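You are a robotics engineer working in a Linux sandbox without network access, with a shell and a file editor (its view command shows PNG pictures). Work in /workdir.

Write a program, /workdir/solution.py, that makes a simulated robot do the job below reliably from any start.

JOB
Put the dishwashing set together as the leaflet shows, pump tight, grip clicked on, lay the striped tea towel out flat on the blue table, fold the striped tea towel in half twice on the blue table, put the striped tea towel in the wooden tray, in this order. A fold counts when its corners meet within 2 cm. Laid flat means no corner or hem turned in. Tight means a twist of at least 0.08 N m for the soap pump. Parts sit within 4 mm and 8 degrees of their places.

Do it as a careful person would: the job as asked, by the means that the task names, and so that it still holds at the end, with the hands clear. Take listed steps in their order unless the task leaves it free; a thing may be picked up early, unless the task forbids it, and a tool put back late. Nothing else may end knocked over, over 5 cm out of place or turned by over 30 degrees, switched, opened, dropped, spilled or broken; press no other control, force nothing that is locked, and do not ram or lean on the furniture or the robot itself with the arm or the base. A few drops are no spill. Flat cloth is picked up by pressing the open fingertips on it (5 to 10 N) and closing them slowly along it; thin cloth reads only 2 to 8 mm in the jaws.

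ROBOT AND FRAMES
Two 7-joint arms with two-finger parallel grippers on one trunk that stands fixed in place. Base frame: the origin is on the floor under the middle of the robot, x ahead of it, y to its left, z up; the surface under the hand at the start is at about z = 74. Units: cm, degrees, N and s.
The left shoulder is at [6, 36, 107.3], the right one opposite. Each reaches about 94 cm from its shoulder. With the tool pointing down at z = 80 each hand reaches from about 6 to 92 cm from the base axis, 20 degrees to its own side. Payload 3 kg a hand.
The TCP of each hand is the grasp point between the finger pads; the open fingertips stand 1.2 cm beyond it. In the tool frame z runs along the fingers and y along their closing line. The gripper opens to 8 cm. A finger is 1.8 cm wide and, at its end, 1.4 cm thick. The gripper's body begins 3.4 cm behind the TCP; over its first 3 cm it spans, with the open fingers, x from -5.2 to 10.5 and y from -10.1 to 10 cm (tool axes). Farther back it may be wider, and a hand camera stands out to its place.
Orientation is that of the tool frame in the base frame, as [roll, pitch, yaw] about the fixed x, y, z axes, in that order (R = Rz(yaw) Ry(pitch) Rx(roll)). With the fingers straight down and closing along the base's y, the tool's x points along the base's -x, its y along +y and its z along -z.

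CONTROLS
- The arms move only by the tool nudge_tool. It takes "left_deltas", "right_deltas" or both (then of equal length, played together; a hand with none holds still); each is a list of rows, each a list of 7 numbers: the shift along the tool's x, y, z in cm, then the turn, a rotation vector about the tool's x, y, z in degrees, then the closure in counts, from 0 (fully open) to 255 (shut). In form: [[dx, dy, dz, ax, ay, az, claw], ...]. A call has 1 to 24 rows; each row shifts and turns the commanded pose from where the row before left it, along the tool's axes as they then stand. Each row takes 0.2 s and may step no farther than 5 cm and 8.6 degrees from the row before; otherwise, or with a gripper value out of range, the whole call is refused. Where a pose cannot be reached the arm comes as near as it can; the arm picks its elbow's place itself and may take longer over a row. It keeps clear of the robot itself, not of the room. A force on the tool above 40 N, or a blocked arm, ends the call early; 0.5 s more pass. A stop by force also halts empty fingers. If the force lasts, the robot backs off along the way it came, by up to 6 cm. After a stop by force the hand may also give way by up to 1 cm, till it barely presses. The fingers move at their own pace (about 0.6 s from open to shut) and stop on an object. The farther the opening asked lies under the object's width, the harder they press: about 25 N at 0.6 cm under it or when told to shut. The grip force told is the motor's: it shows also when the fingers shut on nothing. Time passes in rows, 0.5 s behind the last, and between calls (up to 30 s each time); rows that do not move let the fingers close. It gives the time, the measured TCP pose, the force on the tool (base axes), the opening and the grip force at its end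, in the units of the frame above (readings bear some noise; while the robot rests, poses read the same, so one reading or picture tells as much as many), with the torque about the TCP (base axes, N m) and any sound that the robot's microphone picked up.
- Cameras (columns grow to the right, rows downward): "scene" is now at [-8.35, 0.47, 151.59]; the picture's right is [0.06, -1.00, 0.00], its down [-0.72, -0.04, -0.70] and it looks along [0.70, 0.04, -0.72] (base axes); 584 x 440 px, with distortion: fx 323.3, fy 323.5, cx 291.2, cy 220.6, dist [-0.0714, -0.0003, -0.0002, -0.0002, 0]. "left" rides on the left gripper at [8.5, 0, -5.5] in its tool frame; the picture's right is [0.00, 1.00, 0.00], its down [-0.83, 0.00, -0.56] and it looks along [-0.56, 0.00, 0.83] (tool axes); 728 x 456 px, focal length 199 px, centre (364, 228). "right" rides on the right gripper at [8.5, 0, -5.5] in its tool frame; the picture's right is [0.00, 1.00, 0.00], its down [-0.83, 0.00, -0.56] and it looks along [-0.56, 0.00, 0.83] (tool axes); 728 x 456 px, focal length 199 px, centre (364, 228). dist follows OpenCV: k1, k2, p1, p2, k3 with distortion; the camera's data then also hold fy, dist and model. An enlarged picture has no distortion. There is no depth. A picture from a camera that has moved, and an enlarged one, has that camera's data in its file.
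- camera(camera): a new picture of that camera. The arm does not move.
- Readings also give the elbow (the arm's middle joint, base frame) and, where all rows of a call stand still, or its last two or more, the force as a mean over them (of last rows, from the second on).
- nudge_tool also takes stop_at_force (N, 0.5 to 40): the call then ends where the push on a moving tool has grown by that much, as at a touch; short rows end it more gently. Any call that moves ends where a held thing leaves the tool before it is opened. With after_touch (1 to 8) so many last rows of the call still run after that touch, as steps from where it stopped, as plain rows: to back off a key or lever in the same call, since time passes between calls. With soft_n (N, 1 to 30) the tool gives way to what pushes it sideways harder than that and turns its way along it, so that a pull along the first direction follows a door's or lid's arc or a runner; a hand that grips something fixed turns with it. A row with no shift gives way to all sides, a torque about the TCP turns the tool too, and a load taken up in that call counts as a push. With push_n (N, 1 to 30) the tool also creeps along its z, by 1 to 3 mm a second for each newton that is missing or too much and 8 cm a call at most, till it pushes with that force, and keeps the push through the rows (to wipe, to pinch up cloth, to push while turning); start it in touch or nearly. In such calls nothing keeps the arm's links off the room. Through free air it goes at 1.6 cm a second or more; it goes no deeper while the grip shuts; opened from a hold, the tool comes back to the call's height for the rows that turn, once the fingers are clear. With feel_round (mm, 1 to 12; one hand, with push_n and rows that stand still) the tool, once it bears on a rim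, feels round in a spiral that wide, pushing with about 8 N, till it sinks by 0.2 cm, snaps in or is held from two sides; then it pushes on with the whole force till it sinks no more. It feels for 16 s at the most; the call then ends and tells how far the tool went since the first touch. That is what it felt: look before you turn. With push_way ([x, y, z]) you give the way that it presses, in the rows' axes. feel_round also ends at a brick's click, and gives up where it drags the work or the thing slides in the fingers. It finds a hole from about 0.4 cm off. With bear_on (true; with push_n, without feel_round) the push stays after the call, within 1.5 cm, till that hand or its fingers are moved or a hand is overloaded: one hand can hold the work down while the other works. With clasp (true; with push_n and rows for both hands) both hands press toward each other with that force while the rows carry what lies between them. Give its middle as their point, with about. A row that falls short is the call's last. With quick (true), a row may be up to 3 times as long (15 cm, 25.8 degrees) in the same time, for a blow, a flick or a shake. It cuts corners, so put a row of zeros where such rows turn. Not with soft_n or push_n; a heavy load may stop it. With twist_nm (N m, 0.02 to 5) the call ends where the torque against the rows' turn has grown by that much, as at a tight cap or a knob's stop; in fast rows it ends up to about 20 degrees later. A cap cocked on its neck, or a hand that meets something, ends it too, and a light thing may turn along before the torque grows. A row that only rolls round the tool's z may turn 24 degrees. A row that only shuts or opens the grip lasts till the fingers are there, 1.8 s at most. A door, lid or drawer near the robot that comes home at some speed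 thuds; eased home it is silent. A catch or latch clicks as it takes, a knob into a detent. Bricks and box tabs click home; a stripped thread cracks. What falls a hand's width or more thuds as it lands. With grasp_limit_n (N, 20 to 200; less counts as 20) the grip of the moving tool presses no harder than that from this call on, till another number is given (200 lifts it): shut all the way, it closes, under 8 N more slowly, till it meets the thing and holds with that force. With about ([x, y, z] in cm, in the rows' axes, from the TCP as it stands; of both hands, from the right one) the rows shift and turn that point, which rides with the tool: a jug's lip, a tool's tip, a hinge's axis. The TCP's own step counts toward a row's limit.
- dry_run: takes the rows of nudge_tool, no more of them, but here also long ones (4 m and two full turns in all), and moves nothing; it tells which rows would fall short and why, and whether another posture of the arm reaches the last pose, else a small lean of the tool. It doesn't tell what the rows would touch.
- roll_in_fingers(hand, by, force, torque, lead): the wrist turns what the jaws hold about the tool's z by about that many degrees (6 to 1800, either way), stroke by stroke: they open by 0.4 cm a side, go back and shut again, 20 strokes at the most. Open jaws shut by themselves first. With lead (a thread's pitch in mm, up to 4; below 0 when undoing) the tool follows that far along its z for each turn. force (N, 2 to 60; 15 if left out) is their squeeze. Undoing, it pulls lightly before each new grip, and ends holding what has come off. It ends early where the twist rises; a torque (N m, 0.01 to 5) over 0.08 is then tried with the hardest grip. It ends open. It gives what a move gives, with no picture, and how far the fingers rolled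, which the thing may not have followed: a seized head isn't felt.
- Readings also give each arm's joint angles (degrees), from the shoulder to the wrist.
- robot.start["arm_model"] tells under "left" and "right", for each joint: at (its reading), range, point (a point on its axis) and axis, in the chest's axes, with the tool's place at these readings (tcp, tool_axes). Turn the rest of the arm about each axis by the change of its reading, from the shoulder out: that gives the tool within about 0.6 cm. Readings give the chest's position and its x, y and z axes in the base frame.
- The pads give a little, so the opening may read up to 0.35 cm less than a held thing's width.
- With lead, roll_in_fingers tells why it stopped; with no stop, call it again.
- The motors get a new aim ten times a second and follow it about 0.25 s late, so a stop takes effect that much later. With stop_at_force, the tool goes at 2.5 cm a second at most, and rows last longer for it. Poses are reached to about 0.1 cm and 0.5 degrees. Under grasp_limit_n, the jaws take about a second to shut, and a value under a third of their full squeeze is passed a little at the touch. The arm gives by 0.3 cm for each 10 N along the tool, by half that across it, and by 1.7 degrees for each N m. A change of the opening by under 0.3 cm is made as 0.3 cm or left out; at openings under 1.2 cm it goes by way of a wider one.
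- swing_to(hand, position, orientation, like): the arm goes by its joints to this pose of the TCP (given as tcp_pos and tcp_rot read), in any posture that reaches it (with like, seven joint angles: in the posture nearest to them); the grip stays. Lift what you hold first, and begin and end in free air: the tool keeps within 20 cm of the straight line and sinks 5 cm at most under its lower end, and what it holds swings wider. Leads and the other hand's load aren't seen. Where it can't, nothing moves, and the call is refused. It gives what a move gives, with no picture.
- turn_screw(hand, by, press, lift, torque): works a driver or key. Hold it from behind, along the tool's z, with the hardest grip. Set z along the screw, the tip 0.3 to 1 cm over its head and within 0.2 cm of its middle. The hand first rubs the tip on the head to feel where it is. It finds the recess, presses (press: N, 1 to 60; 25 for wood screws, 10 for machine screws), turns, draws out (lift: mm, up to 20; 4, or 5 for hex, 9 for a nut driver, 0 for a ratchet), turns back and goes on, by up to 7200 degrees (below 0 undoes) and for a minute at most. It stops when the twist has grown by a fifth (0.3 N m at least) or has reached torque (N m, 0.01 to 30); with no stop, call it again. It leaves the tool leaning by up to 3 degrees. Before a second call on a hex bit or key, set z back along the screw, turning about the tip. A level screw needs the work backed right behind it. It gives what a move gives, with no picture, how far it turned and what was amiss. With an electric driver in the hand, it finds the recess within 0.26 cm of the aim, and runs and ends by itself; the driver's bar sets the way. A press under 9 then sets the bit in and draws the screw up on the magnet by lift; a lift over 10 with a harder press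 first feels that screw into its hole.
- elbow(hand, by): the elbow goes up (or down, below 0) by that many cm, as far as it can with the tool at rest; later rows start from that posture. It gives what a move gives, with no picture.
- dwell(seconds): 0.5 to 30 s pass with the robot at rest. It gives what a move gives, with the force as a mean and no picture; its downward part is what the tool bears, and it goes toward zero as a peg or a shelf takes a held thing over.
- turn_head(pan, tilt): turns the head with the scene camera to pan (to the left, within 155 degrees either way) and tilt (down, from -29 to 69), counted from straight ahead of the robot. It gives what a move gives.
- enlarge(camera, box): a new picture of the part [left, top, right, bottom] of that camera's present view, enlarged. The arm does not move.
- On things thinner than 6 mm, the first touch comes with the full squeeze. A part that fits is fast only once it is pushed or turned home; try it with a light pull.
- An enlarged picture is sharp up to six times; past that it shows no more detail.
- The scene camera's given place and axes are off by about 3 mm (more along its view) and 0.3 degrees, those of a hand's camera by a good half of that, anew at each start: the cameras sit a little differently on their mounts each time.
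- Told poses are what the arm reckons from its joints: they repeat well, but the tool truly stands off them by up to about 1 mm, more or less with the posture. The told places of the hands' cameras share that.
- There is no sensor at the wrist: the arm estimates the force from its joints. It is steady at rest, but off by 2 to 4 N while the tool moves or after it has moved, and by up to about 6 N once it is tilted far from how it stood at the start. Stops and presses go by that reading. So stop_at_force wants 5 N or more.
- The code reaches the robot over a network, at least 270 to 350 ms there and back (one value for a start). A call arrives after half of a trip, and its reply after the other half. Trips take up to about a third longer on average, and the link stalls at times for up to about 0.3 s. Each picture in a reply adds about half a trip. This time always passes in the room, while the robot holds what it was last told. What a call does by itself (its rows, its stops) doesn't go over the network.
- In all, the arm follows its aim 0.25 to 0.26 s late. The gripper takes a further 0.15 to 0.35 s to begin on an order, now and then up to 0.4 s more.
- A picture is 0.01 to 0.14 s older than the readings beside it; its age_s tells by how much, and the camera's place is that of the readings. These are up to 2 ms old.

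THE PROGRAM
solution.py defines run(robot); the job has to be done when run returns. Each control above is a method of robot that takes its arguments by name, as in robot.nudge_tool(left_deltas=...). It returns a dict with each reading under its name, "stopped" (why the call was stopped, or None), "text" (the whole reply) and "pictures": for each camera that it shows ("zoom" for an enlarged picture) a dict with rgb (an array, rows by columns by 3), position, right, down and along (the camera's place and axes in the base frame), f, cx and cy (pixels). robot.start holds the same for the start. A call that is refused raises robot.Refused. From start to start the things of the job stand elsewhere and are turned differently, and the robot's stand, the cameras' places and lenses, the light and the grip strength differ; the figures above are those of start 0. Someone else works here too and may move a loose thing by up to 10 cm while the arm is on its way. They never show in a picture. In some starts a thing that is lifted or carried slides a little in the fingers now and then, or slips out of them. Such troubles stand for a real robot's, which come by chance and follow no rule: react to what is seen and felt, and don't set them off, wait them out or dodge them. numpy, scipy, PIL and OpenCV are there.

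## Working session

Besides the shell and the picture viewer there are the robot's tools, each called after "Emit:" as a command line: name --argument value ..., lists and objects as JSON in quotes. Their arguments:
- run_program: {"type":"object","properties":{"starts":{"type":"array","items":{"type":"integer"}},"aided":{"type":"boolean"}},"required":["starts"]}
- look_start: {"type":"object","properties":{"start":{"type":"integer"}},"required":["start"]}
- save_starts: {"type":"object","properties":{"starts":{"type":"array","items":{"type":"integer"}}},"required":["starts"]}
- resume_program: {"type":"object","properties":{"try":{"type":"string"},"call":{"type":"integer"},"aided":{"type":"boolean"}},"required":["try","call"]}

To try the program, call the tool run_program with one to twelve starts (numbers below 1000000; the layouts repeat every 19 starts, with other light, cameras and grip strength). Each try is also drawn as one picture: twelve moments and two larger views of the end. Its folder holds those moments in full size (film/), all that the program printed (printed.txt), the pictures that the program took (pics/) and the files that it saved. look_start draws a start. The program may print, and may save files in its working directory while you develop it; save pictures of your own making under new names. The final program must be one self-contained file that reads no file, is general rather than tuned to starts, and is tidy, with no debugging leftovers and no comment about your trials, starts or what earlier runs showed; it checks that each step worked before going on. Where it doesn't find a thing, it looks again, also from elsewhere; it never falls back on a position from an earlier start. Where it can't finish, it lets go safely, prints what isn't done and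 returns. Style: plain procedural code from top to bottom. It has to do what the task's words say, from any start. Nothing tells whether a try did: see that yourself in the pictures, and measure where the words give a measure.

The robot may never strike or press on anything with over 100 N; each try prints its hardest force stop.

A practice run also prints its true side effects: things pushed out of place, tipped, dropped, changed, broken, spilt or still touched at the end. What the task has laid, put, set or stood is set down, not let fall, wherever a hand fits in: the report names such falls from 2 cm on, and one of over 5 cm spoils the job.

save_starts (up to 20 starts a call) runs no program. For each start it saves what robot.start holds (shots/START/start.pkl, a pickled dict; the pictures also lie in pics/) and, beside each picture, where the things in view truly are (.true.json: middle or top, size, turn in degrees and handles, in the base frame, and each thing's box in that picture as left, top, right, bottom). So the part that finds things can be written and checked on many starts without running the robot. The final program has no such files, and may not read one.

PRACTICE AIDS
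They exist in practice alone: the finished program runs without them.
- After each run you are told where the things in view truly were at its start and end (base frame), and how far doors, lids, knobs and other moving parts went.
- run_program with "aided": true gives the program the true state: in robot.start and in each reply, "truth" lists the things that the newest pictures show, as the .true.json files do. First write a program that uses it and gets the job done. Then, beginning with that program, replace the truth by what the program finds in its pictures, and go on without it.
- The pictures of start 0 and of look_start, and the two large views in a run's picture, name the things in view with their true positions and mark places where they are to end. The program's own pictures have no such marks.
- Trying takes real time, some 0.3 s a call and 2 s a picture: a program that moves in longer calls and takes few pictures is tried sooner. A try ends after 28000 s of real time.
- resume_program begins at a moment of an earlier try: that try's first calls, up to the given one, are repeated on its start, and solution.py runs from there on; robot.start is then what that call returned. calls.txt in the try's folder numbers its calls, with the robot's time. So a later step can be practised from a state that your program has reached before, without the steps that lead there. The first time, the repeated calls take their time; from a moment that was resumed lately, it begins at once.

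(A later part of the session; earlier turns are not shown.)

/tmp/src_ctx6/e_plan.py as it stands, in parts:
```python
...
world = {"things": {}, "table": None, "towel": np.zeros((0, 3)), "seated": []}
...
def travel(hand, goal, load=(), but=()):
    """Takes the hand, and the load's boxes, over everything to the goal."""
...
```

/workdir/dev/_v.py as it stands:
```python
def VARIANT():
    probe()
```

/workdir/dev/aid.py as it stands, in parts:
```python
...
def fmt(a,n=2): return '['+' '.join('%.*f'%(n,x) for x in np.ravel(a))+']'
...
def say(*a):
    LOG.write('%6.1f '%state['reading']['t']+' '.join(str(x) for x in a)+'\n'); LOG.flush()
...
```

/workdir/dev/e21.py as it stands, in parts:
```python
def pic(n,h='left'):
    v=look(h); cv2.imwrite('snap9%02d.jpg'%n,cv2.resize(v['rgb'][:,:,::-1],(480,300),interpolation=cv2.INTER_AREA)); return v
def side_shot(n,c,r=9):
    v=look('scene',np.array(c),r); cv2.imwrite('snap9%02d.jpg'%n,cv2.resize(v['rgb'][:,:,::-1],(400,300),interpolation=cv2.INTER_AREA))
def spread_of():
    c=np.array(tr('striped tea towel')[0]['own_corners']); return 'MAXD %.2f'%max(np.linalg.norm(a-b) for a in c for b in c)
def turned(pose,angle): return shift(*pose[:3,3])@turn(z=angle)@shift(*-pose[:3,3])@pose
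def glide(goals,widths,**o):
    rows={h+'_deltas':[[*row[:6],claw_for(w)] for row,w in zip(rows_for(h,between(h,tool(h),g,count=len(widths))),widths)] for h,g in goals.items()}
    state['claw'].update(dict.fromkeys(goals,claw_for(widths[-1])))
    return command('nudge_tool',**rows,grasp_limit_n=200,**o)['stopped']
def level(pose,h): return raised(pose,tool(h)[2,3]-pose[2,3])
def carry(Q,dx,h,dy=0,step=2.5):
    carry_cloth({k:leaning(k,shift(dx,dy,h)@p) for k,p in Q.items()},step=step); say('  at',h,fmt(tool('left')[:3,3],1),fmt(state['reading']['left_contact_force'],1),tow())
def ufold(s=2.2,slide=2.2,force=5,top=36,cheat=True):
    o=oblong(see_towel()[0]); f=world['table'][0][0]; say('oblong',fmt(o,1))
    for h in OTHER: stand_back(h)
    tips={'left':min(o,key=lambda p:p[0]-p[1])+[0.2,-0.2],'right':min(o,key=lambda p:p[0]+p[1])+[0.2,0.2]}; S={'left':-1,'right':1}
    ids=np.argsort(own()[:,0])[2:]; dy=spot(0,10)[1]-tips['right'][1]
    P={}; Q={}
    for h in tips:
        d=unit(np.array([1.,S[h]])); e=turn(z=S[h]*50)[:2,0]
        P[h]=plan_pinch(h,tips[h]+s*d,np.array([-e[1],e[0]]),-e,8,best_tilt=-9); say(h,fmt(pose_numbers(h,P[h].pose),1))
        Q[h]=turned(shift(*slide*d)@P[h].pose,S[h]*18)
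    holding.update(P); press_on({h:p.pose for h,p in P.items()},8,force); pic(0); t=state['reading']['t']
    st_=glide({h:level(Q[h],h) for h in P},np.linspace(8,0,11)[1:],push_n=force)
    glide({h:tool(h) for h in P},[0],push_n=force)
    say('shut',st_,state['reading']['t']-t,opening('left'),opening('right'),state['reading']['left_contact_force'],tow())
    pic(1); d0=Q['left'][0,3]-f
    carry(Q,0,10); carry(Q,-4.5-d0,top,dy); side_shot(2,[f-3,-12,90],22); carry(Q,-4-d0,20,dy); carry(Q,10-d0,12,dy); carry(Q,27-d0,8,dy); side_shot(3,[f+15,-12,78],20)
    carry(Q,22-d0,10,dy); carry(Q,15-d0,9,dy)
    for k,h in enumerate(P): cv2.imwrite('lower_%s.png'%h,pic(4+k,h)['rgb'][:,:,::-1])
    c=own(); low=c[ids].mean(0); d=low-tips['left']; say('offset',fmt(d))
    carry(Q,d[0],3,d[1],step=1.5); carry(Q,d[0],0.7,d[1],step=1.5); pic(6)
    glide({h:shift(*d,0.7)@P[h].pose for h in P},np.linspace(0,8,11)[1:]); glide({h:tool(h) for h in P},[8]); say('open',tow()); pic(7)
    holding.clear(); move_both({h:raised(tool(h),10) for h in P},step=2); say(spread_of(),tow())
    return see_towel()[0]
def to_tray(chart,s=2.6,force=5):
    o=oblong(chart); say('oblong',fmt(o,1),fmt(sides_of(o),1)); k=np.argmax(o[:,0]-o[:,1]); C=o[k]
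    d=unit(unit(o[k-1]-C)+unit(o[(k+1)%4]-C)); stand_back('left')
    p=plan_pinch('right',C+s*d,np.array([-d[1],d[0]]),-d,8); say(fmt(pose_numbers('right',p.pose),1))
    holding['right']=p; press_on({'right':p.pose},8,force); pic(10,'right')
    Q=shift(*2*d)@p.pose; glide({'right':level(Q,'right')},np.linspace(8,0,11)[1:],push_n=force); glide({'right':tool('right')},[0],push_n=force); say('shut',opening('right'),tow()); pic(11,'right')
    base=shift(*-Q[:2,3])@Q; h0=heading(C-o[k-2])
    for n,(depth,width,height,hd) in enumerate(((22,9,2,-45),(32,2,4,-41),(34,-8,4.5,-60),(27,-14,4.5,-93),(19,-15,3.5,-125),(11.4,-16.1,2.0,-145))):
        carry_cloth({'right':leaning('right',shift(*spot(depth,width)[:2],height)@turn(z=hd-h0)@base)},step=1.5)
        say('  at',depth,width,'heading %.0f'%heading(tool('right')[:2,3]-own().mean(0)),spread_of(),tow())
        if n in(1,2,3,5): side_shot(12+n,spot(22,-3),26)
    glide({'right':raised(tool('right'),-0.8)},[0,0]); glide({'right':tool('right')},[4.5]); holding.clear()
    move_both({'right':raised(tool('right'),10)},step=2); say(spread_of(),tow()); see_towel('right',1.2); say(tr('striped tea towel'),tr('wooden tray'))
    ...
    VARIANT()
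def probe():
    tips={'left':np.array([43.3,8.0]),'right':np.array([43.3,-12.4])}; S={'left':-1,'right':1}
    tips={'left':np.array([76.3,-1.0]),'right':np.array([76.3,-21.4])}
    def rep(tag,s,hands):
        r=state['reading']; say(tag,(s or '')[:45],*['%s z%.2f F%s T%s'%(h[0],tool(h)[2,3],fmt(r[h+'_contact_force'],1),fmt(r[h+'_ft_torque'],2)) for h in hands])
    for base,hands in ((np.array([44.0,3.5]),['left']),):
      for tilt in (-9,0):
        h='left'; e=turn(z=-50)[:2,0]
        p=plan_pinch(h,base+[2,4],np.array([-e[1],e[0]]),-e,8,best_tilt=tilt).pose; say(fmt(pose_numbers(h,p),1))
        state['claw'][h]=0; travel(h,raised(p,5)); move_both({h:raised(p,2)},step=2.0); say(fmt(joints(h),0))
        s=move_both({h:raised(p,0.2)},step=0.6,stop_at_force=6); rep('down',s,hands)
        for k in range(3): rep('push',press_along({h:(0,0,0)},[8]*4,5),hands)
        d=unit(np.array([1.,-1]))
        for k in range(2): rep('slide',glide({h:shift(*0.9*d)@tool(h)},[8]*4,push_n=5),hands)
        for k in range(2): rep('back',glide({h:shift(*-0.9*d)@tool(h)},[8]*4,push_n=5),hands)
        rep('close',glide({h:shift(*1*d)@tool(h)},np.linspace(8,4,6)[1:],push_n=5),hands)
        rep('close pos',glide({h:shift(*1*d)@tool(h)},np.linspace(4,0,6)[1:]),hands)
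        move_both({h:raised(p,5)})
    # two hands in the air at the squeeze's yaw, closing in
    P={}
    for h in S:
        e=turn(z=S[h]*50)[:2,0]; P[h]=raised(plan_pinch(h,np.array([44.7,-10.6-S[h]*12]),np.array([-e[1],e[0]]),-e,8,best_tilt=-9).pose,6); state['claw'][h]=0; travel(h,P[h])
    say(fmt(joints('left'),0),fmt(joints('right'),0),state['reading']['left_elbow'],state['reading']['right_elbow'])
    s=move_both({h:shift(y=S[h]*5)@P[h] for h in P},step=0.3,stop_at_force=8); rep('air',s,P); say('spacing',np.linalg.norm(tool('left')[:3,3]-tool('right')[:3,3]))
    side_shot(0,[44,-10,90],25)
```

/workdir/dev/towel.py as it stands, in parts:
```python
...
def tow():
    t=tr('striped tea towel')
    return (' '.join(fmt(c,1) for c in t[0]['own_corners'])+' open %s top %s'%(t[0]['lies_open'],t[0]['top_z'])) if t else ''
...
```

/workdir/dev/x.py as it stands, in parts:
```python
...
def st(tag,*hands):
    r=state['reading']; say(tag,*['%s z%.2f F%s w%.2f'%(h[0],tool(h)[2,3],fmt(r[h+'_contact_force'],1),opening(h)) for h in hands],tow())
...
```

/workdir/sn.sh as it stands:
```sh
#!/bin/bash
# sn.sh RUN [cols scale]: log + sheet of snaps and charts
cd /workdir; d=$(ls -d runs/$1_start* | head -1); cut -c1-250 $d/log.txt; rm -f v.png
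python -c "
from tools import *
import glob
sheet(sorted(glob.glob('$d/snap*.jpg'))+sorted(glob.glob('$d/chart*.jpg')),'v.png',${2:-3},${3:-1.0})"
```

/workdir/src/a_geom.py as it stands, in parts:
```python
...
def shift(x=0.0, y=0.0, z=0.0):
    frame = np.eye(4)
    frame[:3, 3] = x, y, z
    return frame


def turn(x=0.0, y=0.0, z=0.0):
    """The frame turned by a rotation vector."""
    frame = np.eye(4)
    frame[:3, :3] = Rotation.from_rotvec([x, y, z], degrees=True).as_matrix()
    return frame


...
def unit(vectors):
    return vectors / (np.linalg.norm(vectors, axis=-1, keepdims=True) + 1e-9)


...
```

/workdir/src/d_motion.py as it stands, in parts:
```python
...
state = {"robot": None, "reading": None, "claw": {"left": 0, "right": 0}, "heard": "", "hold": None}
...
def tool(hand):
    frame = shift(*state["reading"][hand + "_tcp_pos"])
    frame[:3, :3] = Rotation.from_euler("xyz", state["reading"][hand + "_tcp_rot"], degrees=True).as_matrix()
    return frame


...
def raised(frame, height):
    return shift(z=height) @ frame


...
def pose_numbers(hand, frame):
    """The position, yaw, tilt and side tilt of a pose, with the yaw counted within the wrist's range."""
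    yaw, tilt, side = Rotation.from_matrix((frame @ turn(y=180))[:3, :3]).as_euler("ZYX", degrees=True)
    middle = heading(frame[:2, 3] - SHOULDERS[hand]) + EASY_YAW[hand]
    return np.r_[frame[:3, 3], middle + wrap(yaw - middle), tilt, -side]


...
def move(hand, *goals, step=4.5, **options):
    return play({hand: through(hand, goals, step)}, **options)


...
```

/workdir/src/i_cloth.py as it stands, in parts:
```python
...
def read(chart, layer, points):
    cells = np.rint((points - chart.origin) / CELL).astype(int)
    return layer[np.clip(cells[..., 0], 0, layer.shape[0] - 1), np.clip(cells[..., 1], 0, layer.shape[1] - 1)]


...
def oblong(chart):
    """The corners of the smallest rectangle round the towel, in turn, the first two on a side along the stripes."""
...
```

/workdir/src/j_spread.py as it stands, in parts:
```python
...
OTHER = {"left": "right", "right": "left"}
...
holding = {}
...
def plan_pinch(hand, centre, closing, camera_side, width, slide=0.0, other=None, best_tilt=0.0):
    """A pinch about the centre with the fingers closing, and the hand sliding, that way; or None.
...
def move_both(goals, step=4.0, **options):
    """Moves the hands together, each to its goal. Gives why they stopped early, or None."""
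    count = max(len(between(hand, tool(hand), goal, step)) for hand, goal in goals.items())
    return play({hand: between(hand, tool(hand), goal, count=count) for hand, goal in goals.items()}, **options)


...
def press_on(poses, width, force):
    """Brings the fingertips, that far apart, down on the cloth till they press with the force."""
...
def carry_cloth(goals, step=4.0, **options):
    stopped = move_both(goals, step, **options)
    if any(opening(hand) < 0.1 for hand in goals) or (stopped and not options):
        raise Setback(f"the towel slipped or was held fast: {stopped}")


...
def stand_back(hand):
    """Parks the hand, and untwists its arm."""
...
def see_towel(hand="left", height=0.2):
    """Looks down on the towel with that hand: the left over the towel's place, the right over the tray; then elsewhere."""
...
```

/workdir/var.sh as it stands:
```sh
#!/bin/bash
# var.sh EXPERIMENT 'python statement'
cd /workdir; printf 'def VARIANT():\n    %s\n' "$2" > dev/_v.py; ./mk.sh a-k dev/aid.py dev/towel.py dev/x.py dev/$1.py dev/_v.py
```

View /workdir/v.png

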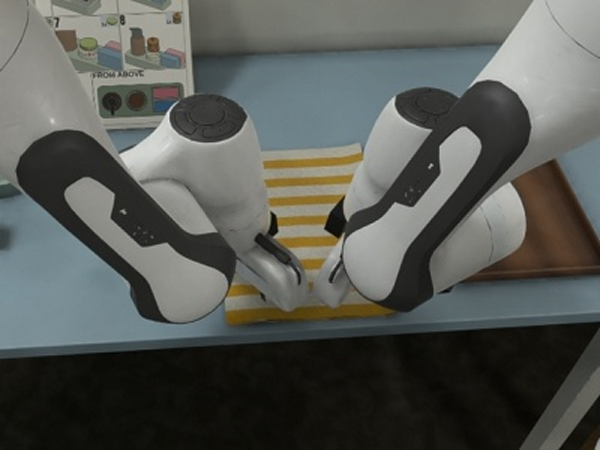

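```bash
cd /workdir
python - <<'E'
s=open('dev/e21.py').read()
s=s[:s.index('def probe():')]
s=s.replace("def carry(Q","""def graze(poses,gap=0.02):
    for h,p in poses.items():
        state['claw'][h]=0; travel(h,raised(p,5))
    move_both({h:raised(p,1) for h,p in poses.items()},step=2.0)
    for h,p in poses.items():
        s=move(h,raised(p,-0.6),step=0.15,stop_at_force=6); st('touch '+(s or '')[:30],h); z=tool(h)[2,3]
        move(h,raised(tool(h),gap)); st('eased',h)
def carry(Q""")
s=s.replace("holding.update(P); press_on({h:p.pose for h,p in P.items()},8,force); pic(0)","holding.update(P); graze({h:p.pose for h,p in P.items()}); pic(0)")
s=s.replace("""np.linspace(8,0,11)[1:],push_n=force)
    glide({h:tool(h) for h in P},[0],push_n=force)""","""np.linspace(8,0,15)[1:]); st('slid',*P)
    glide({h:tool(h) for h in P},[0])""")
s=s.replace("press_on({'right':p.pose},8,force)","graze({'right':p.pose})")
s=s.replace("np.linspace(8,0,11)[1:],push_n=force); glide({'right':tool('right')},[0],push_n=force)","np.linspace(8,0,15)[1:]); glide({'right':tool('right')},[0])")
open('dev/e21.py','w').write(s)
E
./var.sh e21 'to_tray(ufold(2.3,2.0))'
```

```text
2254 solution.py
```

Emit:
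resume_program --try "028_start18" --call 413 --aided true

```text
start 18: the program ran to its end; ended at 986 s after 64 calls; force stops 1, the hardest at 40 N; side effects: st grid on the floor; st pad1 on the floor; st pad2 on the floor; st bottle on the floor; st pump on the floor; st soap on the floor; picture: runs/041_start18/film.png
truly, at the start (base frame, cm): stoneware organizer middle [71.6, 26.5, 75.5], turned -102.0 degrees; drain insert middle [58.0, 20.5, 76.3], turned -15.0 degrees; scouring pad middle [64.9, 45.8, 76.5], turned -130.0 degrees; scouring pad middle [47.2, 13.4, 76.5], turned -122.0 degrees; amber soap bottle middle [70.8, -2.8, 79.1], turned 87.0 degrees; brush cup middle [47.3, -3.6, 75.4], turned 3.0 degrees; dish soap cake middle [54.3, 8.9, 74.6], turned -20.0 degrees; pot brush head middle [47.1, 21.9, 76.3], turned -96.0 degrees; soap pump middle [51.2, 6.6, 76.2], turned 33.0 degrees; pot brush grip middle [61.5, -1.3, 75.8], turned 40.0 degrees; striped tea towel middle [68.0, -15.7, 76.7], its own corners [[69.4, -14.0, 74.3], [78.9, -8.5, 76.7], [66.7, -10.9, 79.8], [62.1, -27.8, 74.1]], 16% lying open; blue table top [69.9, -5.0, 74.0], turned -90.0 degrees; tray top [60.0, -42.0, 74.5], turned -90.0 degrees; pump stand middle [57.5, 34.0, 78.2], turned -90.0 degrees; wooden tray middle [60.0, -42.0, 75.1], turned -90.0 degrees
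truly, at the end (base frame, cm): stoneware organizer middle [68.9, 40.0, 75.5], turned -82.0 degrees; drain insert middle [37.2, 67.5, 2.8], turned 31.0 degrees; scouring pad middle [42.8, 79.5, 1.7], turned 155.0 degrees; scouring pad middle [41.8, 75.5, 2.9], turned 154.0 degrees; amber soap bottle middle [55.7, 70.5, 2.9], turned 90.0 degrees; brush cup middle [-231.0, -580.0, -5998.7], turned -24.0 degrees; dish soap cake middle [30.0, 69.8, 2.1], turned -24.0 degrees; pot brush head middle [38.6, 71.0, 2.8], turned 133.0 degrees; soap pump middle [37.5, 75.3, 2.8], turned -93.0 degrees; pot brush grip middle [36.0, 79.4, 2.3], turned -146.0 degrees; striped tea towel middle [60.0, -39.5, 75.7], its own corners [[66.6, -31.1, 77.0], [67.1, -29.8, 76.5], [71.4, -31.6, 75.8], [67.4, -30.6, 77.5]], 25% lying open; blue table top [69.9, -5.0, 74.0], turned -90.0 degrees; tray top [60.0, -42.0, 74.5], turned -90.0 degrees; wooden tray middle [60.0, -42.0, 75.1], turned -90.0 degrees
```

```bash
cd /workdir; ./sn.sh 041 4 0.9
```

```text
 862.3 table ((39.9, 99.9), (-65.0, 55.0)) leaflet None [41.2 -1.7 74.1] [72.7 -2.1 75.0] [72.5 -1.3 75.1] [41.5 -1.3 74.2] open 0.52 top 75.3
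 868.8 chart #0 area 0.54 [41.2 -1.7 74.1] [72.7 -2.1 75.0] [72.5 -1.3 75.1] [41.5 -1.3 74.2] open 0.52 top 75.3
 868.8 oblong [73.7 -24.4 73.7 -0.8 41.1 -0.8 41.1 -24.4]
 875.3 left [42.8 -2.5 75.3 -50.0 -9.0 -0.0]
 875.3 right [42.8 -22.7 75.3 50.0 -9.0 0.0]
 888.7 touch stopped in row 8 (left hand):  l z75.37 F[2.8 0.4 1.7] w8.01 [41.2 -1.7 74.1] [72.7 -2.1 75.0] [72.5 -1.3 75.1] [41.5 -1.3 74.2] open 0.52 top 75.3
 890.5 eased l z75.37 F[2.4 -0.1 1.6] w8.01 [41.2 -1.7 74.1] [72.7 -2.1 75.0] [72.5 -1.3 75.1] [41.5 -1.3 74.2] open 0.52 top 75.3
 893.2 touch stopped in row 9 (right hand): r z75.34 F[0.6 0.5 1.5] w8.01 [41.2 -1.7 74.1] [72.7 -2.1 75.0] [72.5 -1.3 75.1] [41.5 -1.3 74.2] open 0.52 top 75.3
 894.3 eased r z75.34 F[0.8 0.5 1.3] w8.01 [41.2 -1.7 74.1] [72.7 -2.1 75.0] [72.5 -1.3 75.1] [41.5 -1.3 74.2] open 0.52 top 75.3
 898.6 slid l z75.43 F[1.8 -2.4 3.5] w0.28 r z75.40 F[3.3 0.8 -1.0] w0.31 [43.7 -3.0 74.7] [71.5 -1.6 74.9] [71.4 -1.0 75.1] [44.0 -3.5 76.4] open 0.44 top 77.8
 899.7 shut None 5.400000000000091 0.28 0.31 [1.7, -1.8, 2.7] [43.7 -2.9 74.7] [71.5 -1.6 74.9] [71.4 -1.0 75.1] [43.9 -3.5 76.4] open 0.44 top 77.8
 902.3   at 10 [44.1 -3.9 85.2] [0.3 -0.6 1.8] [43.6 -2.9 84.5] [67.5 -1.9 74.9] [67.4 -1.3 75.1] [43.8 -3.5 86.1] open 0.38 top 87.6
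 905.6   at 36 [35.4 -0.7 111.4] [1.4 -1.5 0.5] [34.9 0.3 110.7] [38.5 -2.8 82.9] [39.3 1.1 85.7] [35.1 -0.2 112.4] open 0.1 top 113.8
 908.5   at 20 [35.8 -0.8 95.3] [1.1 -1.1 1.5] [35.3 0.2 94.6] [39.6 -4.7 67.8] [38.7 0.2 70.0] [35.5 -0.4 96.2] open 0.12 top 97.7
 911.0   at 12 [49.9 -0.7 87.3] [0.2 -1.1 0.5] [49.3 0.3 86.6] [38.8 -6.5 66.2] [39.1 -1.8 67.2] [49.6 -0.3 88.2] open 0.23 top 89.7
 913.4   at 8 [67.0 -0.6 83.3] [0.8 -0.4 1.9] [66.4 0.3 82.5] [45.6 -2.8 74.1] [48.0 0.4 74.1] [66.7 -0.3 84.2] open 0.36 top 85.6
 915.5   at 10 [61.9 -0.6 85.3] [1.9 -1.6 1.8] [61.4 0.3 84.5] [45.6 -2.8 74.1] [48.0 0.4 74.1] [61.6 -0.2 86.2] open 0.31 top 87.7
 917.1   at 9 [54.9 -0.8 84.3] [1.3 -1.0 2.4] [54.3 0.2 83.6] [45.6 -2.8 74.1] [48.0 0.4 74.1] [54.6 -0.4 85.3] open 0.27 top 86.7
 917.1 offset [5.50 -0.20]
 920.4   at 3 [49.7 -4.1 78.3] [-0.2 -1.0 0.7] [49.2 -3.1 77.5] [45.6 -2.8 74.1] [48.1 0.4 74.1] [49.4 -3.7 79.2] open 0.25 top 80.7
 921.7   at 0.7 [49.7 -4.1 76.0] [0.3 -3.1 0.2] [49.2 -3.1 75.3] [45.6 -2.8 74.1] [48.1 0.4 74.1] [49.4 -3.7 77.0] open 0.25 top 78.4
 926.3 open [48.1 -3.2 75.2] [45.6 -2.8 74.1] [48.1 0.4 74.1] [47.7 -2.8 75.5] open 0.26 top 78.9
 929.0 MAXD 4.06 [48.1 -3.2 75.2] [45.6 -2.8 74.1] [48.1 0.4 74.1] [47.7 -2.8 75.5] open 0.26 top 78.9
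 937.9 chart #1 area 0.28 [48.1 -3.2 75.2] [45.6 -2.8 74.1] [48.1 0.4 74.1] [47.7 -2.8 75.5] open 0.26 top 78.9
 937.9 oblong [45.1 0.1 48.0 -25.1 64.4 -23.2 61.6 2.0] [25.3 16.6]
 945.2 [62.4 -21.6 75.3 141.5 0.0 -0.0]
 954.6 touch stopped in row 11 (right hand) r z75.22 F[1.2 0.1 -2.4] w7.98 [48.1 -3.2 75.2] [45.6 -2.8 74.1] [48.1 0.4 74.1] [47.7 -2.8 75.5] open 0.26 top 78.9
 955.7 eased r z75.23 F[1.2 0.0 -2.3] w7.98 [48.1 -3.2 75.2] [45.6 -2.8 74.1] [48.1 0.4 74.1] [47.7 -2.8 75.5] open 0.26 top 78.9
 961.0 shut 0.22 [48.2 -3.1 75.2] [45.7 -2.7 74.1] [48.2 0.4 74.1] [47.7 -2.7 75.6] open 0.25 top 78.9
 962.9   at 22 9 heading -54 MAXD 4.05 [49.2 -4.5 75.2] [46.7 -4.0 74.1] [49.3 -0.9 74.1] [48.6 -4.1 75.6] open 0.25 top 80.1
 965.5   at 32 2 heading -50 MAXD 4.08 [58.4 -13.2 75.2] [55.8 -12.9 74.1] [58.2 -9.6 74.1] [57.8 -12.8 75.6] open 0.24 top 82.1
 968.6   at 34 -8 heading -66 MAXD 4.00 [64.9 -19.6 75.2] [62.8 -18.5 74.1] [66.0 -16.1 74.1] [64.6 -19.1 75.5] open 0.24 top 82.6
 971.4   at 27 -14 heading -93 MAXD 4.56 [67.1 -23.2 74.4] [66.7 -21.5 74.1] [70.9 -20.7 74.1] [67.2 -22.0 74.7] open 0.24 top 82.8
 974.1   at 19 -15 heading -116 MAXD 4.63 [67.9 -26.3 74.9] [67.8 -24.5 74.1] [72.3 -25.1 74.1] [68.0 -25.1 75.0] open 0.24 top 82.0
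 976.1   at 11.4 -16.1 heading -136 MAXD 4.95 [66.6 -31.1 77.0] [67.1 -29.7 76.5] [71.4 -31.6 75.9] [67.4 -30.6 77.6] open 0.24 top 80.7
 982.3 MAXD 4.97 [66.6 -31.1 77.0] [67.1 -29.8 76.5] [71.4 -31.6 75.8] [67.4 -30.6 77.5] open 0.25 top 80.2
 985.1 chart #2 area 0.25 [66.6 -31.1 77.0] [67.1 -29.8 76.5] [71.4 -31.6 75.8] [67.4 -30.6 77.5] open 0.25 top 80.2
 985.1 [{'name': 'striped tea towel', 'centre': [60.0, -39.5, 75.7], 'corners': [[50.6, -47.6, 77.2], [72.6, -44.9, 75.1], [71.4, -31.6, 75.8], [46.7, -36.6, 74.6]], 'top_z': 80.2, 'own_corners': [[66.6, -31.1, 77.0], [67.1, -29.8, 76.5], [71.4, -31.
```

View /workdir/v.png

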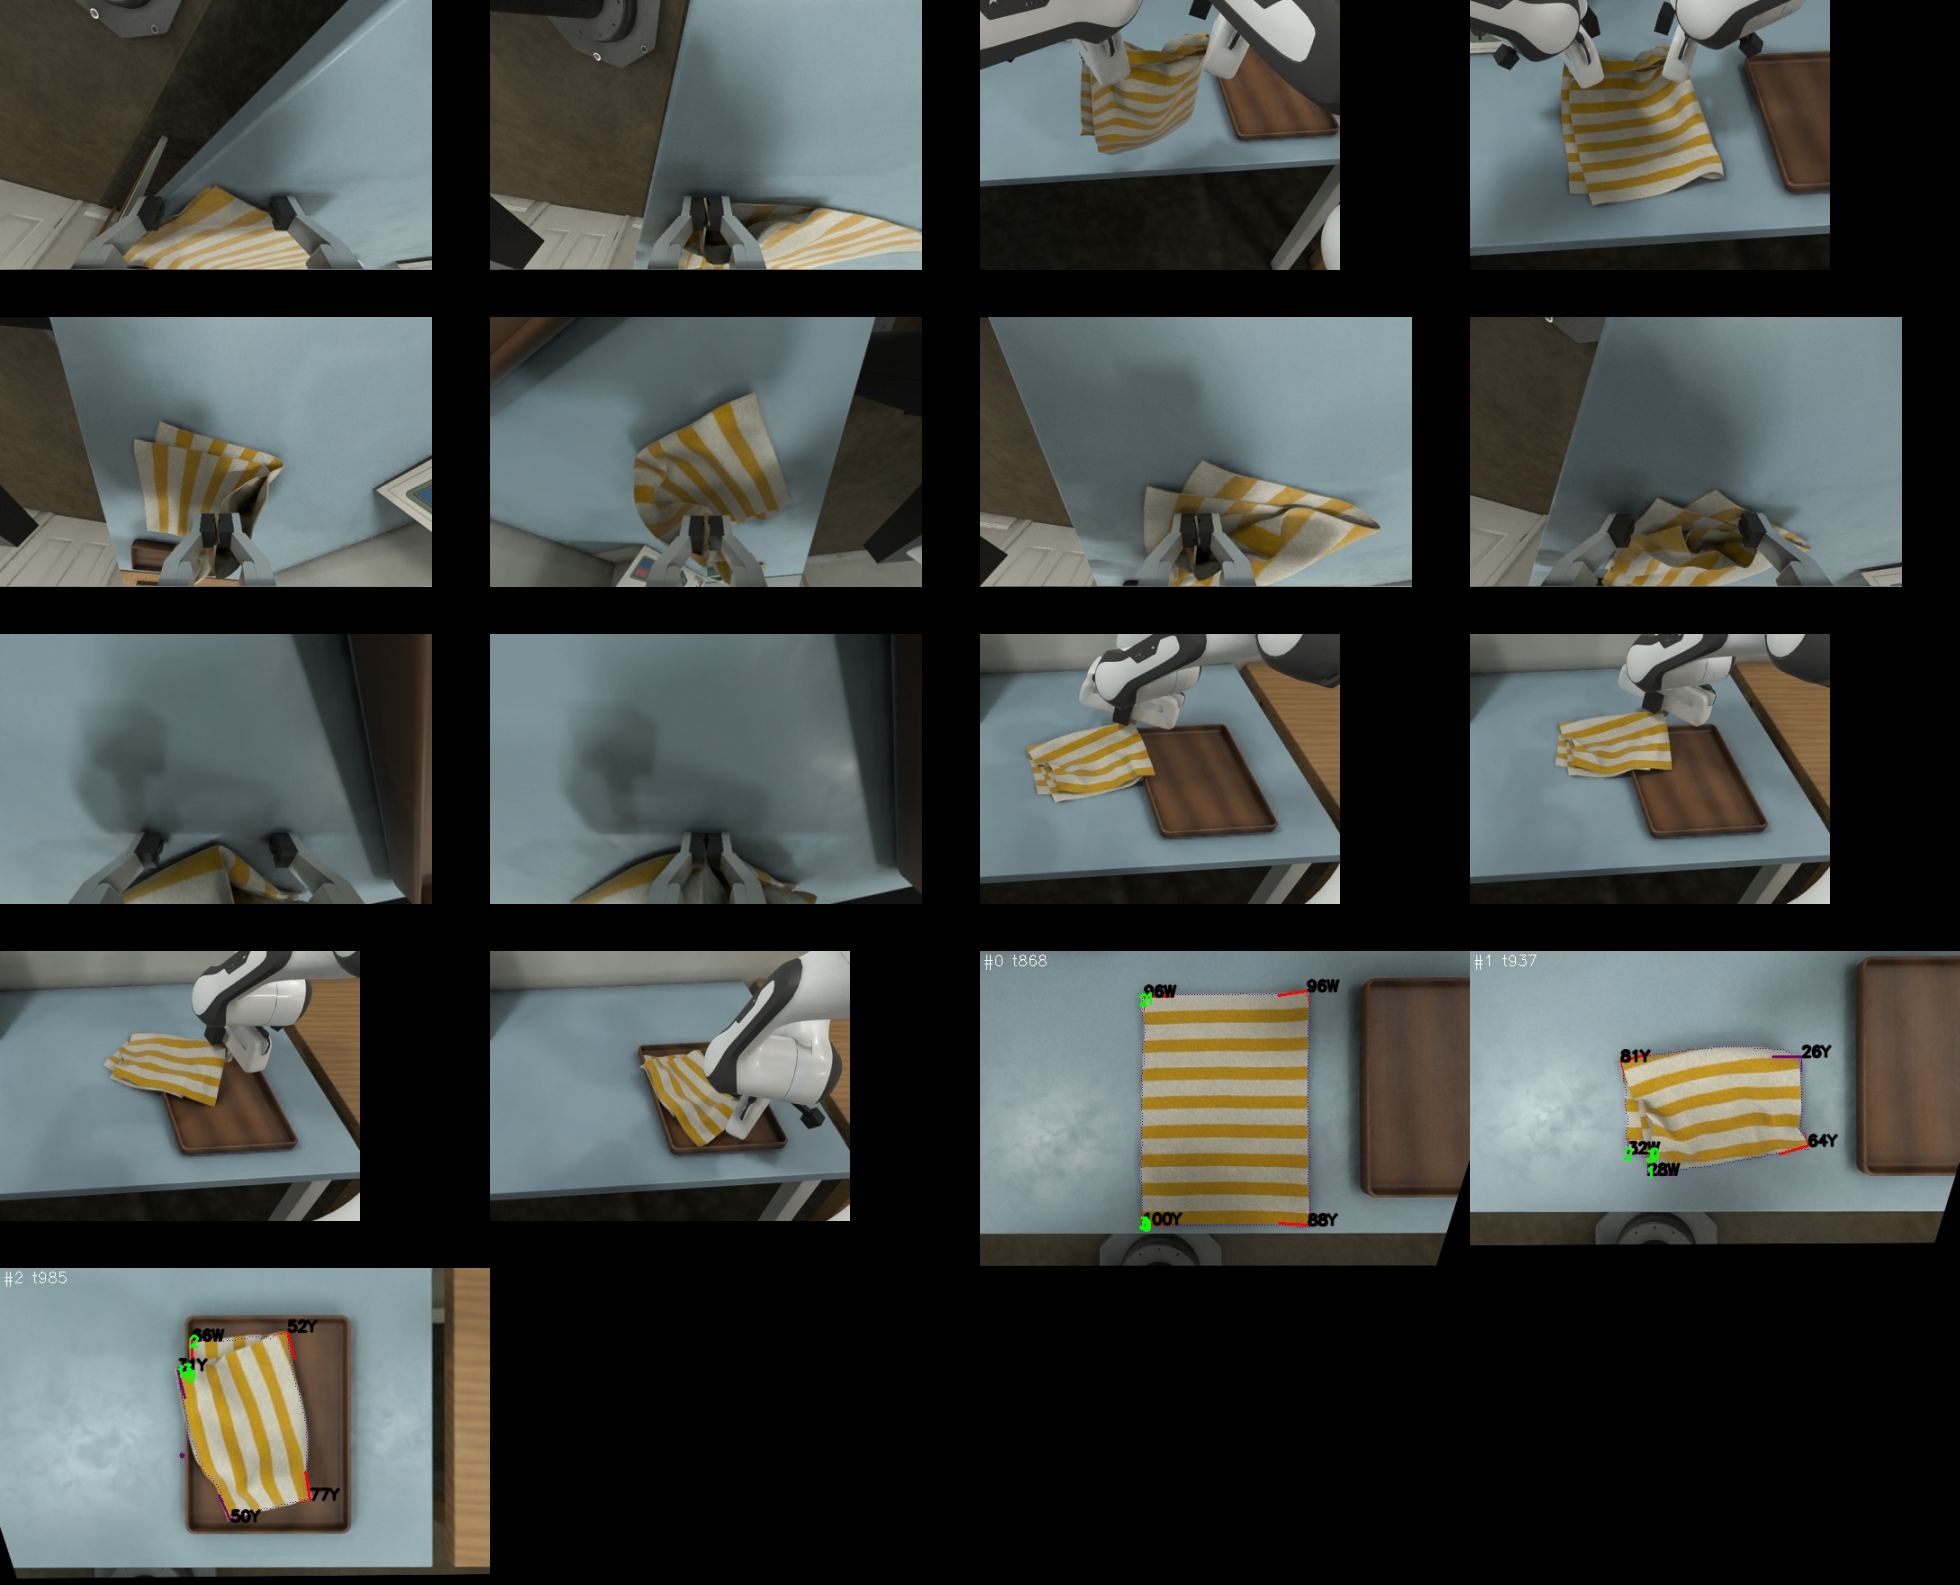

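```bash
cd /workdir
cat >> dev/e21.py <<'E'
def flip(s=2.3,slide=1.8,reach=10.8,high=3.0,wipe=3.0,pitch=0,twist=0):
    o=oblong(see_towel()[0]); f=world['table'][0][0]; say('oblong',fmt(o,1))
    for h in OTHER: stand_back(h)
    tips={'left':max(o,key=lambda p:p[0]+p[1])+[-0.4,-0.2],'right':max(o,key=lambda p:p[0]-p[1])+[-0.4,0.2]}; S={'left':-1,'right':1}
    xf=o[:,0].mean(); P={}; Q={}
    for h in tips:
        d=unit(np.array([-1.,S[h]])); e=turn(z=S[h]*130)[:2,0]
        P[h]=plan_pinch(h,tips[h]+s*d,np.array([-e[1],e[0]]),e,8); say(h,fmt(pose_numbers(h,P[h].pose),1),P[h].camera_out)
        Q[h]=turned(shift(*slide*d)@P[h].pose,-S[h]*twist)
    holding.update(P); graze({h:p.pose for h,p in P.items()}); t=state['reading']['t']
    st_=glide({h:level(Q[h],h) for h in P},np.linspace(8,0,15)[1:]); glide({h:tool(h) for h in P},[0]); st('shut',*P)
    x0=Q['left'][0,3]; say('radius',x0-xf)
    def at(x,hh,share,dy=0): return {h:shift(xf+x-x0,-S[h]*dy,hh)@shift(*Q[h][:3,3])@turn(y=-pitch*share)@shift(*-Q[h][:3,3])@Q[h] for h in P}
    for x,hh,share in ((9,5,0.1),(2,9,0.4),(-5,8,0.7),(-reach,high,1)):
        carry_cloth(at(x,hh,share),step=1.5); say('  at',x,hh,fmt(tool('left')[:3,3],1),fmt(state['reading']['left_contact_force'],1),tow())
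        if x==2: side_shot(0,[xf,-12,78],18)
    side_shot(1,[xf-8,-12,76],16); pic(2); pic(3,'right')
    glide(at(-reach-0.3,high,1),np.linspace(0,4,4)[1:]); say('open',tow()); side_shot(4,[xf-8,-12,76],16)
    glide(at(-reach-wipe,1.5,1,wipe),np.linspace(4,8,7)[1:]); say('wiped',tow()); side_shot(5,[xf-8,-12,76],16)
    holding.clear(); move_both({h:raised(tool(h),10) for h in P},step=2); say(spread_of(),tow())
    return see_towel()[0]
E
./var.sh e21 'flip()'
```

```text
2275 solution.py
```

Emit:
resume_program --try "028_start18" --call 413 --aided true

```text
start 18: the program ran to its end; ended at 925 s after 31 calls; force stops 0; side effects: st grid on the floor; st pad1 on the floor; st pad2 on the floor; st bottle on the floor; st pump on the floor; st soap on the floor; picture: runs/042_start18/film.png
truly, at the start (base frame, cm): stoneware organizer middle [71.6, 26.5, 75.5], turned -102.0 degrees; drain insert middle [58.0, 20.5, 76.3], turned -15.0 degrees; scouring pad middle [64.9, 45.8, 76.5], turned -130.0 degrees; scouring pad middle [47.2, 13.4, 76.5], turned -122.0 degrees; amber soap bottle middle [70.8, -2.8, 79.1], turned 87.0 degrees; brush cup middle [47.3, -3.6, 75.4], turned 3.0 degrees; dish soap cake middle [54.3, 8.9, 74.6], turned -20.0 degrees; pot brush head middle [47.1, 21.9, 76.3], turned -96.0 degrees; soap pump middle [51.2, 6.6, 76.2], turned 33.0 degrees; pot brush grip middle [61.5, -1.3, 75.8], turned 40.0 degrees; striped tea towel middle [68.0, -15.7, 76.7], its own corners [[69.4, -14.0, 74.3], [78.9, -8.5, 76.7], [66.7, -10.9, 79.8], [62.1, -27.8, 74.1]], 16% lying open; blue table top [69.9, -5.0, 74.0], turned -90.0 degrees; tray top [60.0, -42.0, 74.5], turned -90.0 degrees; pump stand middle [57.5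, 34.0, 78.2], turned -90.0 degrees; wooden tray middle [60.0, -42.0, 75.1], turned -90.0 degrees
truly, at the end (base frame, cm): stoneware organizer middle [68.9, 40.0, 75.5], turned -82.0 degrees; drain insert middle [37.2, 67.5, 2.8], turned 31.0 degrees; scouring pad middle [42.8, 79.5, 1.7], turned 155.0 degrees; scouring pad middle [41.8, 75.5, 2.9], turned 154.0 degrees; amber soap bottle middle [55.7, 70.5, 2.9], turned 90.0 degrees; brush cup middle [-231.0, -580.0, -5998.7], turned -24.0 degrees; dish soap cake middle [30.0, 69.8, 2.1], turned -24.0 degrees; pot brush head middle [38.6, 71.0, 2.8], turned 133.0 degrees; soap pump middle [37.5, 75.3, 2.8], turned -93.0 degrees; pot brush grip middle [36.0, 79.4, 2.3], turned -146.0 degrees; striped tea towel middle [46.7, -12.5, 74.8], its own corners [[42.0, -1.3, 74.1], [44.7, -3.4, 76.1], [46.4, -3.2, 79.1], [42.1, -0.9, 74.2]], 22% lying open; blue table top [69.9, -5.0, 74.0], turned -90.0 degrees; tray top [60.0, -42.0, 74.5], turned -90.0 degrees
```

```bash
cd /workdir; ./sn.sh 042 4 1.0
```

```text
 862.3 table ((39.9, 99.9), (-65.0, 55.0)) leaflet None [41.2 -1.7 74.1] [72.7 -2.1 75.0] [72.5 -1.3 75.1] [41.5 -1.3 74.2] open 0.52 top 75.3
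 868.9 chart #0 area 0.54 [41.2 -1.7 74.1] [72.7 -2.1 75.0] [72.5 -1.3 75.1] [41.5 -1.3 74.2] open 0.52 top 75.3
 868.9 oblong [73.7 -24.4 73.7 -0.8 41.1 -0.8 41.1 -24.4]
 874.7 left [71.6 -2.8 75.3 50.0 -9.0 0.0] True
 874.7 right [71.7 -22.6 75.3 -50.0 0.0 0.0] True
 890.1 touch stopped in row 9 (left hand):  l z75.41 F[2.9 -0.4 3.0] w8.01 [41.2 -1.7 74.1] [72.7 -2.1 75.0] [72.5 -1.3 75.1] [41.5 -1.3 74.2] open 0.52 top 75.3
 891.1 eased l z75.39 F[3.7 -1.1 2.3] w8.01 [41.2 -1.7 74.1] [72.7 -2.1 75.0] [72.5 -1.3 75.1] [41.5 -1.3 74.2] open 0.52 top 75.3
 894.0 touch stopped in row 10 (right hand) r z75.24 F[1.9 -0.3 -0.3] w8.01 [41.2 -1.7 74.1] [72.7 -2.1 75.0] [72.5 -1.3 75.1] [41.5 -1.3 74.2] open 0.52 top 75.3
 895.1 eased r z75.24 F[1.8 -0.2 -0.4] w8.01 [41.2 -1.7 74.1] [72.7 -2.1 75.0] [72.5 -1.3 75.1] [41.5 -1.3 74.2] open 0.52 top 75.3
 899.8 shut l z75.37 F[2.8 1.9 1.4] w0.31 r z75.30 F[4.0 -3.1 -2.1] w0.25 [42.0 -1.3 74.1] [70.8 -3.3 74.5] [71.1 -3.1 76.8] [42.3 -0.9 74.2] open 0.43 top 77.2
 899.8 radius 12.880192658521466
 901.7   at 9 5 [66.4 -4.0 80.2] [2.2 4.4 -0.8] [42.0 -1.3 74.1] [66.9 -3.4 79.4] [67.1 -3.2 81.6] [42.3 -0.9 74.2] open 0.39 top 81.7
 903.8   at 2 9 [59.5 -4.0 84.2] [1.2 9.0 -1.9] [42.0 -1.3 74.1] [60.0 -3.4 83.4] [60.3 -3.2 85.6] [42.3 -0.9 74.2] open 0.29 top 85.6
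 906.2   at -5 8 [52.4 -4.0 83.2] [2.0 13.2 -4.1] [42.0 -1.3 74.1] [52.9 -3.3 82.3] [53.1 -3.2 84.6] [42.3 -0.9 74.2] open 0.23 top 84.6
 908.3   at -10.8 3.0 [46.5 -4.0 78.2] [1.3 15.7 -4.2] [42.0 -1.3 74.1] [47.1 -3.3 77.4] [47.3 -3.2 79.7] [42.2 -1.0 74.2] open 0.2 top 79.7
 911.6 open [42.0 -1.3 74.1] [44.9 -3.4 76.2] [46.7 -3.4 79.3] [42.1 -0.9 74.2] open 0.21 top 79.6
 914.3 wiped [42.0 -1.3 74.1] [44.6 -3.4 76.1] [46.4 -3.3 79.1] [42.1 -0.9 74.2] open 0.22 top 79.1
 917.1 MAXD 6.93 [42.0 -1.3 74.1] [44.7 -3.4 76.1] [46.4 -3.2 79.1] [42.1 -0.9 74.2] open 0.22 top 79.1
 923.9 chart #1 area 0.23 [42.0 -1.3 74.1] [44.7 -3.4 76.1] [46.4 -3.2 79.1] [42.1 -0.9 74.2] open 0.22 top 79.1
```

View /workdir/v.png

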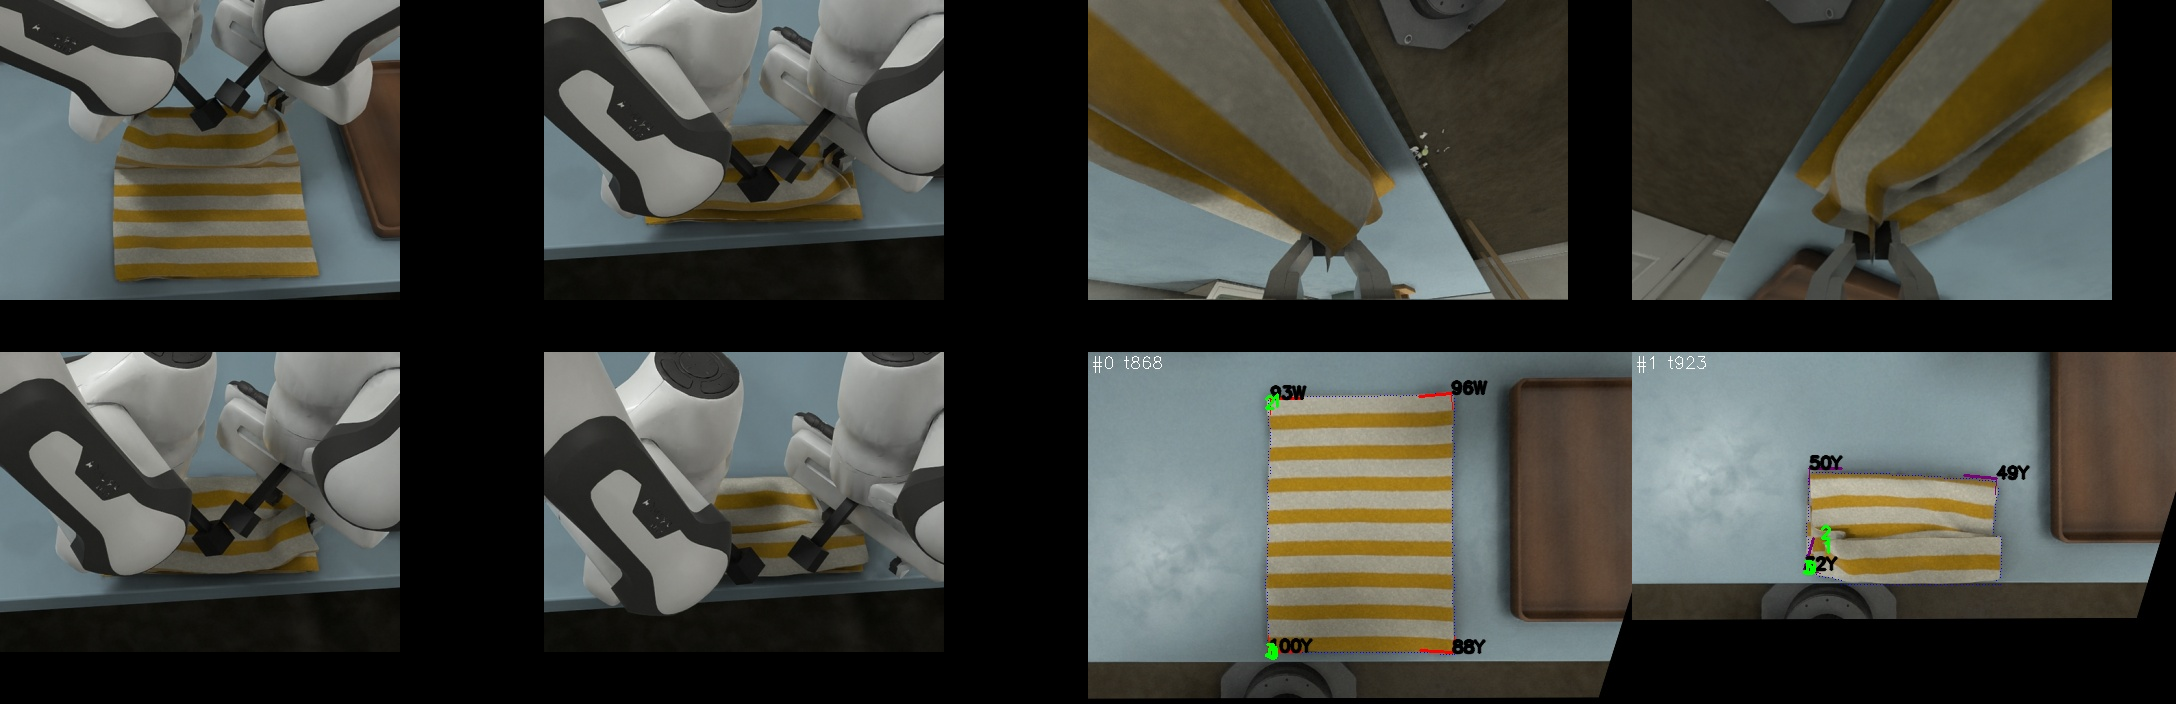

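```bash
cd /workdir
python - <<'E'
s=open('dev/e21.py').read()
s=s.replace("np.array([-e[1],e[0]]),e,8); say(h,fmt(pose_numbers(h,P[h].pose),1),P[h].camera_out)","np.array([-e[1],e[0]]),-e,8); say(h,fmt(pose_numbers(h,P[h].pose),1),P[h].camera_out)")
s=s.replace("((9,5,0.1),(2,9,0.4),(-5,8,0.7),(-reach,high,1))","((9,5,0.1),(2,8,0.5),(-reach,high,1))")
s=s.replace("if x==2: side_shot(0,[xf,-12,78],18)\n","pass\n")
s=s.replace("""    glide(at(-reach-0.3,high,1),np.linspace(0,4,4)[1:]); say('open',tow()); side_shot(4,[xf-8,-12,76],16)
    glide(at(-reach-wipe,1.5,1,wipe),np.linspace(4,8,7)[1:]); say('wiped',tow()); side_shot(5,[xf-8,-12,76],16)""","""    glide(at(-reach,high,1),[2.5]); say('open',tow()); pic(4)
    glide(at(-reach-wipe/2,1.5,1),[2.5]*6); say('wiped',tow()); pic(5); side_shot(6,[xf-8,-12,76],16)
    glide(at(-reach-wipe,1.2,1),[2.5]*6); say('wiped',tow()); pic(7)""")
open('dev/e21.py','w').write(s)
E
./var.sh e21 'flip(reach=5.4,wipe=12)'
```

```text
2276 solution.py
```

Emit:
resume_program --try "028_start18" --call 413 --aided true

```text
start 18: the program ran to its end; ended at 931 s after 33 calls; force stops 0; side effects: st grid on the floor; st pad1 on the floor; st pad2 on the floor; st bottle on the floor; st pump on the floor; st soap on the floor; picture: runs/043_start18/film.png
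truly, at the start (base frame, cm): stoneware organizer middle [71.6, 26.5, 75.5], turned -102.0 degrees; drain insert middle [58.0, 20.5, 76.3], turned -15.0 degrees; scouring pad middle [64.9, 45.8, 76.5], turned -130.0 degrees; scouring pad middle [47.2, 13.4, 76.5], turned -122.0 degrees; amber soap bottle middle [70.8, -2.8, 79.1], turned 87.0 degrees; brush cup middle [47.3, -3.6, 75.4], turned 3.0 degrees; dish soap cake middle [54.3, 8.9, 74.6], turned -20.0 degrees; pot brush head middle [47.1, 21.9, 76.3], turned -96.0 degrees; soap pump middle [51.2, 6.6, 76.2], turned 33.0 degrees; pot brush grip middle [61.5, -1.3, 75.8], turned 40.0 degrees; striped tea towel middle [68.0, -15.7, 76.7], its own corners [[69.4, -14.0, 74.3], [78.9, -8.5, 76.7], [66.7, -10.9, 79.8], [62.1, -27.8, 74.1]], 16% lying open; blue table top [69.9, -5.0, 74.0], turned -90.0 degrees; tray top [60.0, -42.0, 74.5], turned -90.0 degrees; pump stand middle [57.5, 34.0, 78.2], turned -90.0 degrees; wooden tray middle [60.0, -42.0, 75.1], turned -90.0 degrees
truly, at the end (base frame, cm): stoneware organizer middle [68.9, 40.0, 75.5], turned -82.0 degrees; drain insert middle [37.2, 67.5, 2.8], turned 31.0 degrees; scouring pad middle [42.8, 79.5, 1.7], turned 155.0 degrees; scouring pad middle [41.8, 75.5, 2.9], turned 154.0 degrees; amber soap bottle middle [55.7, 70.5, 2.9], turned 90.0 degrees; brush cup middle [-231.0, -580.0, -5998.7], turned -24.0 degrees; dish soap cake middle [30.0, 69.8, 2.1], turned -24.0 degrees; pot brush head middle [38.6, 71.0, 2.8], turned 133.0 degrees; soap pump middle [37.5, 75.3, 2.8], turned -93.0 degrees; pot brush grip middle [36.0, 79.4, 2.3], turned -146.0 degrees; striped tea towel middle [45.1, -12.9, 74.3], its own corners [[42.9, -0.1,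 74.1], [40.1, -2.7, 75.2], [39.6, -0.7, 74.0], [43.1, 0.3, 74.2]], 27% lying open; blue table top [69.9, -5.0, 74.0], turned -90.0 degrees; tray top [60.0, -42.0, 74.5], turned -90.0 degrees
```

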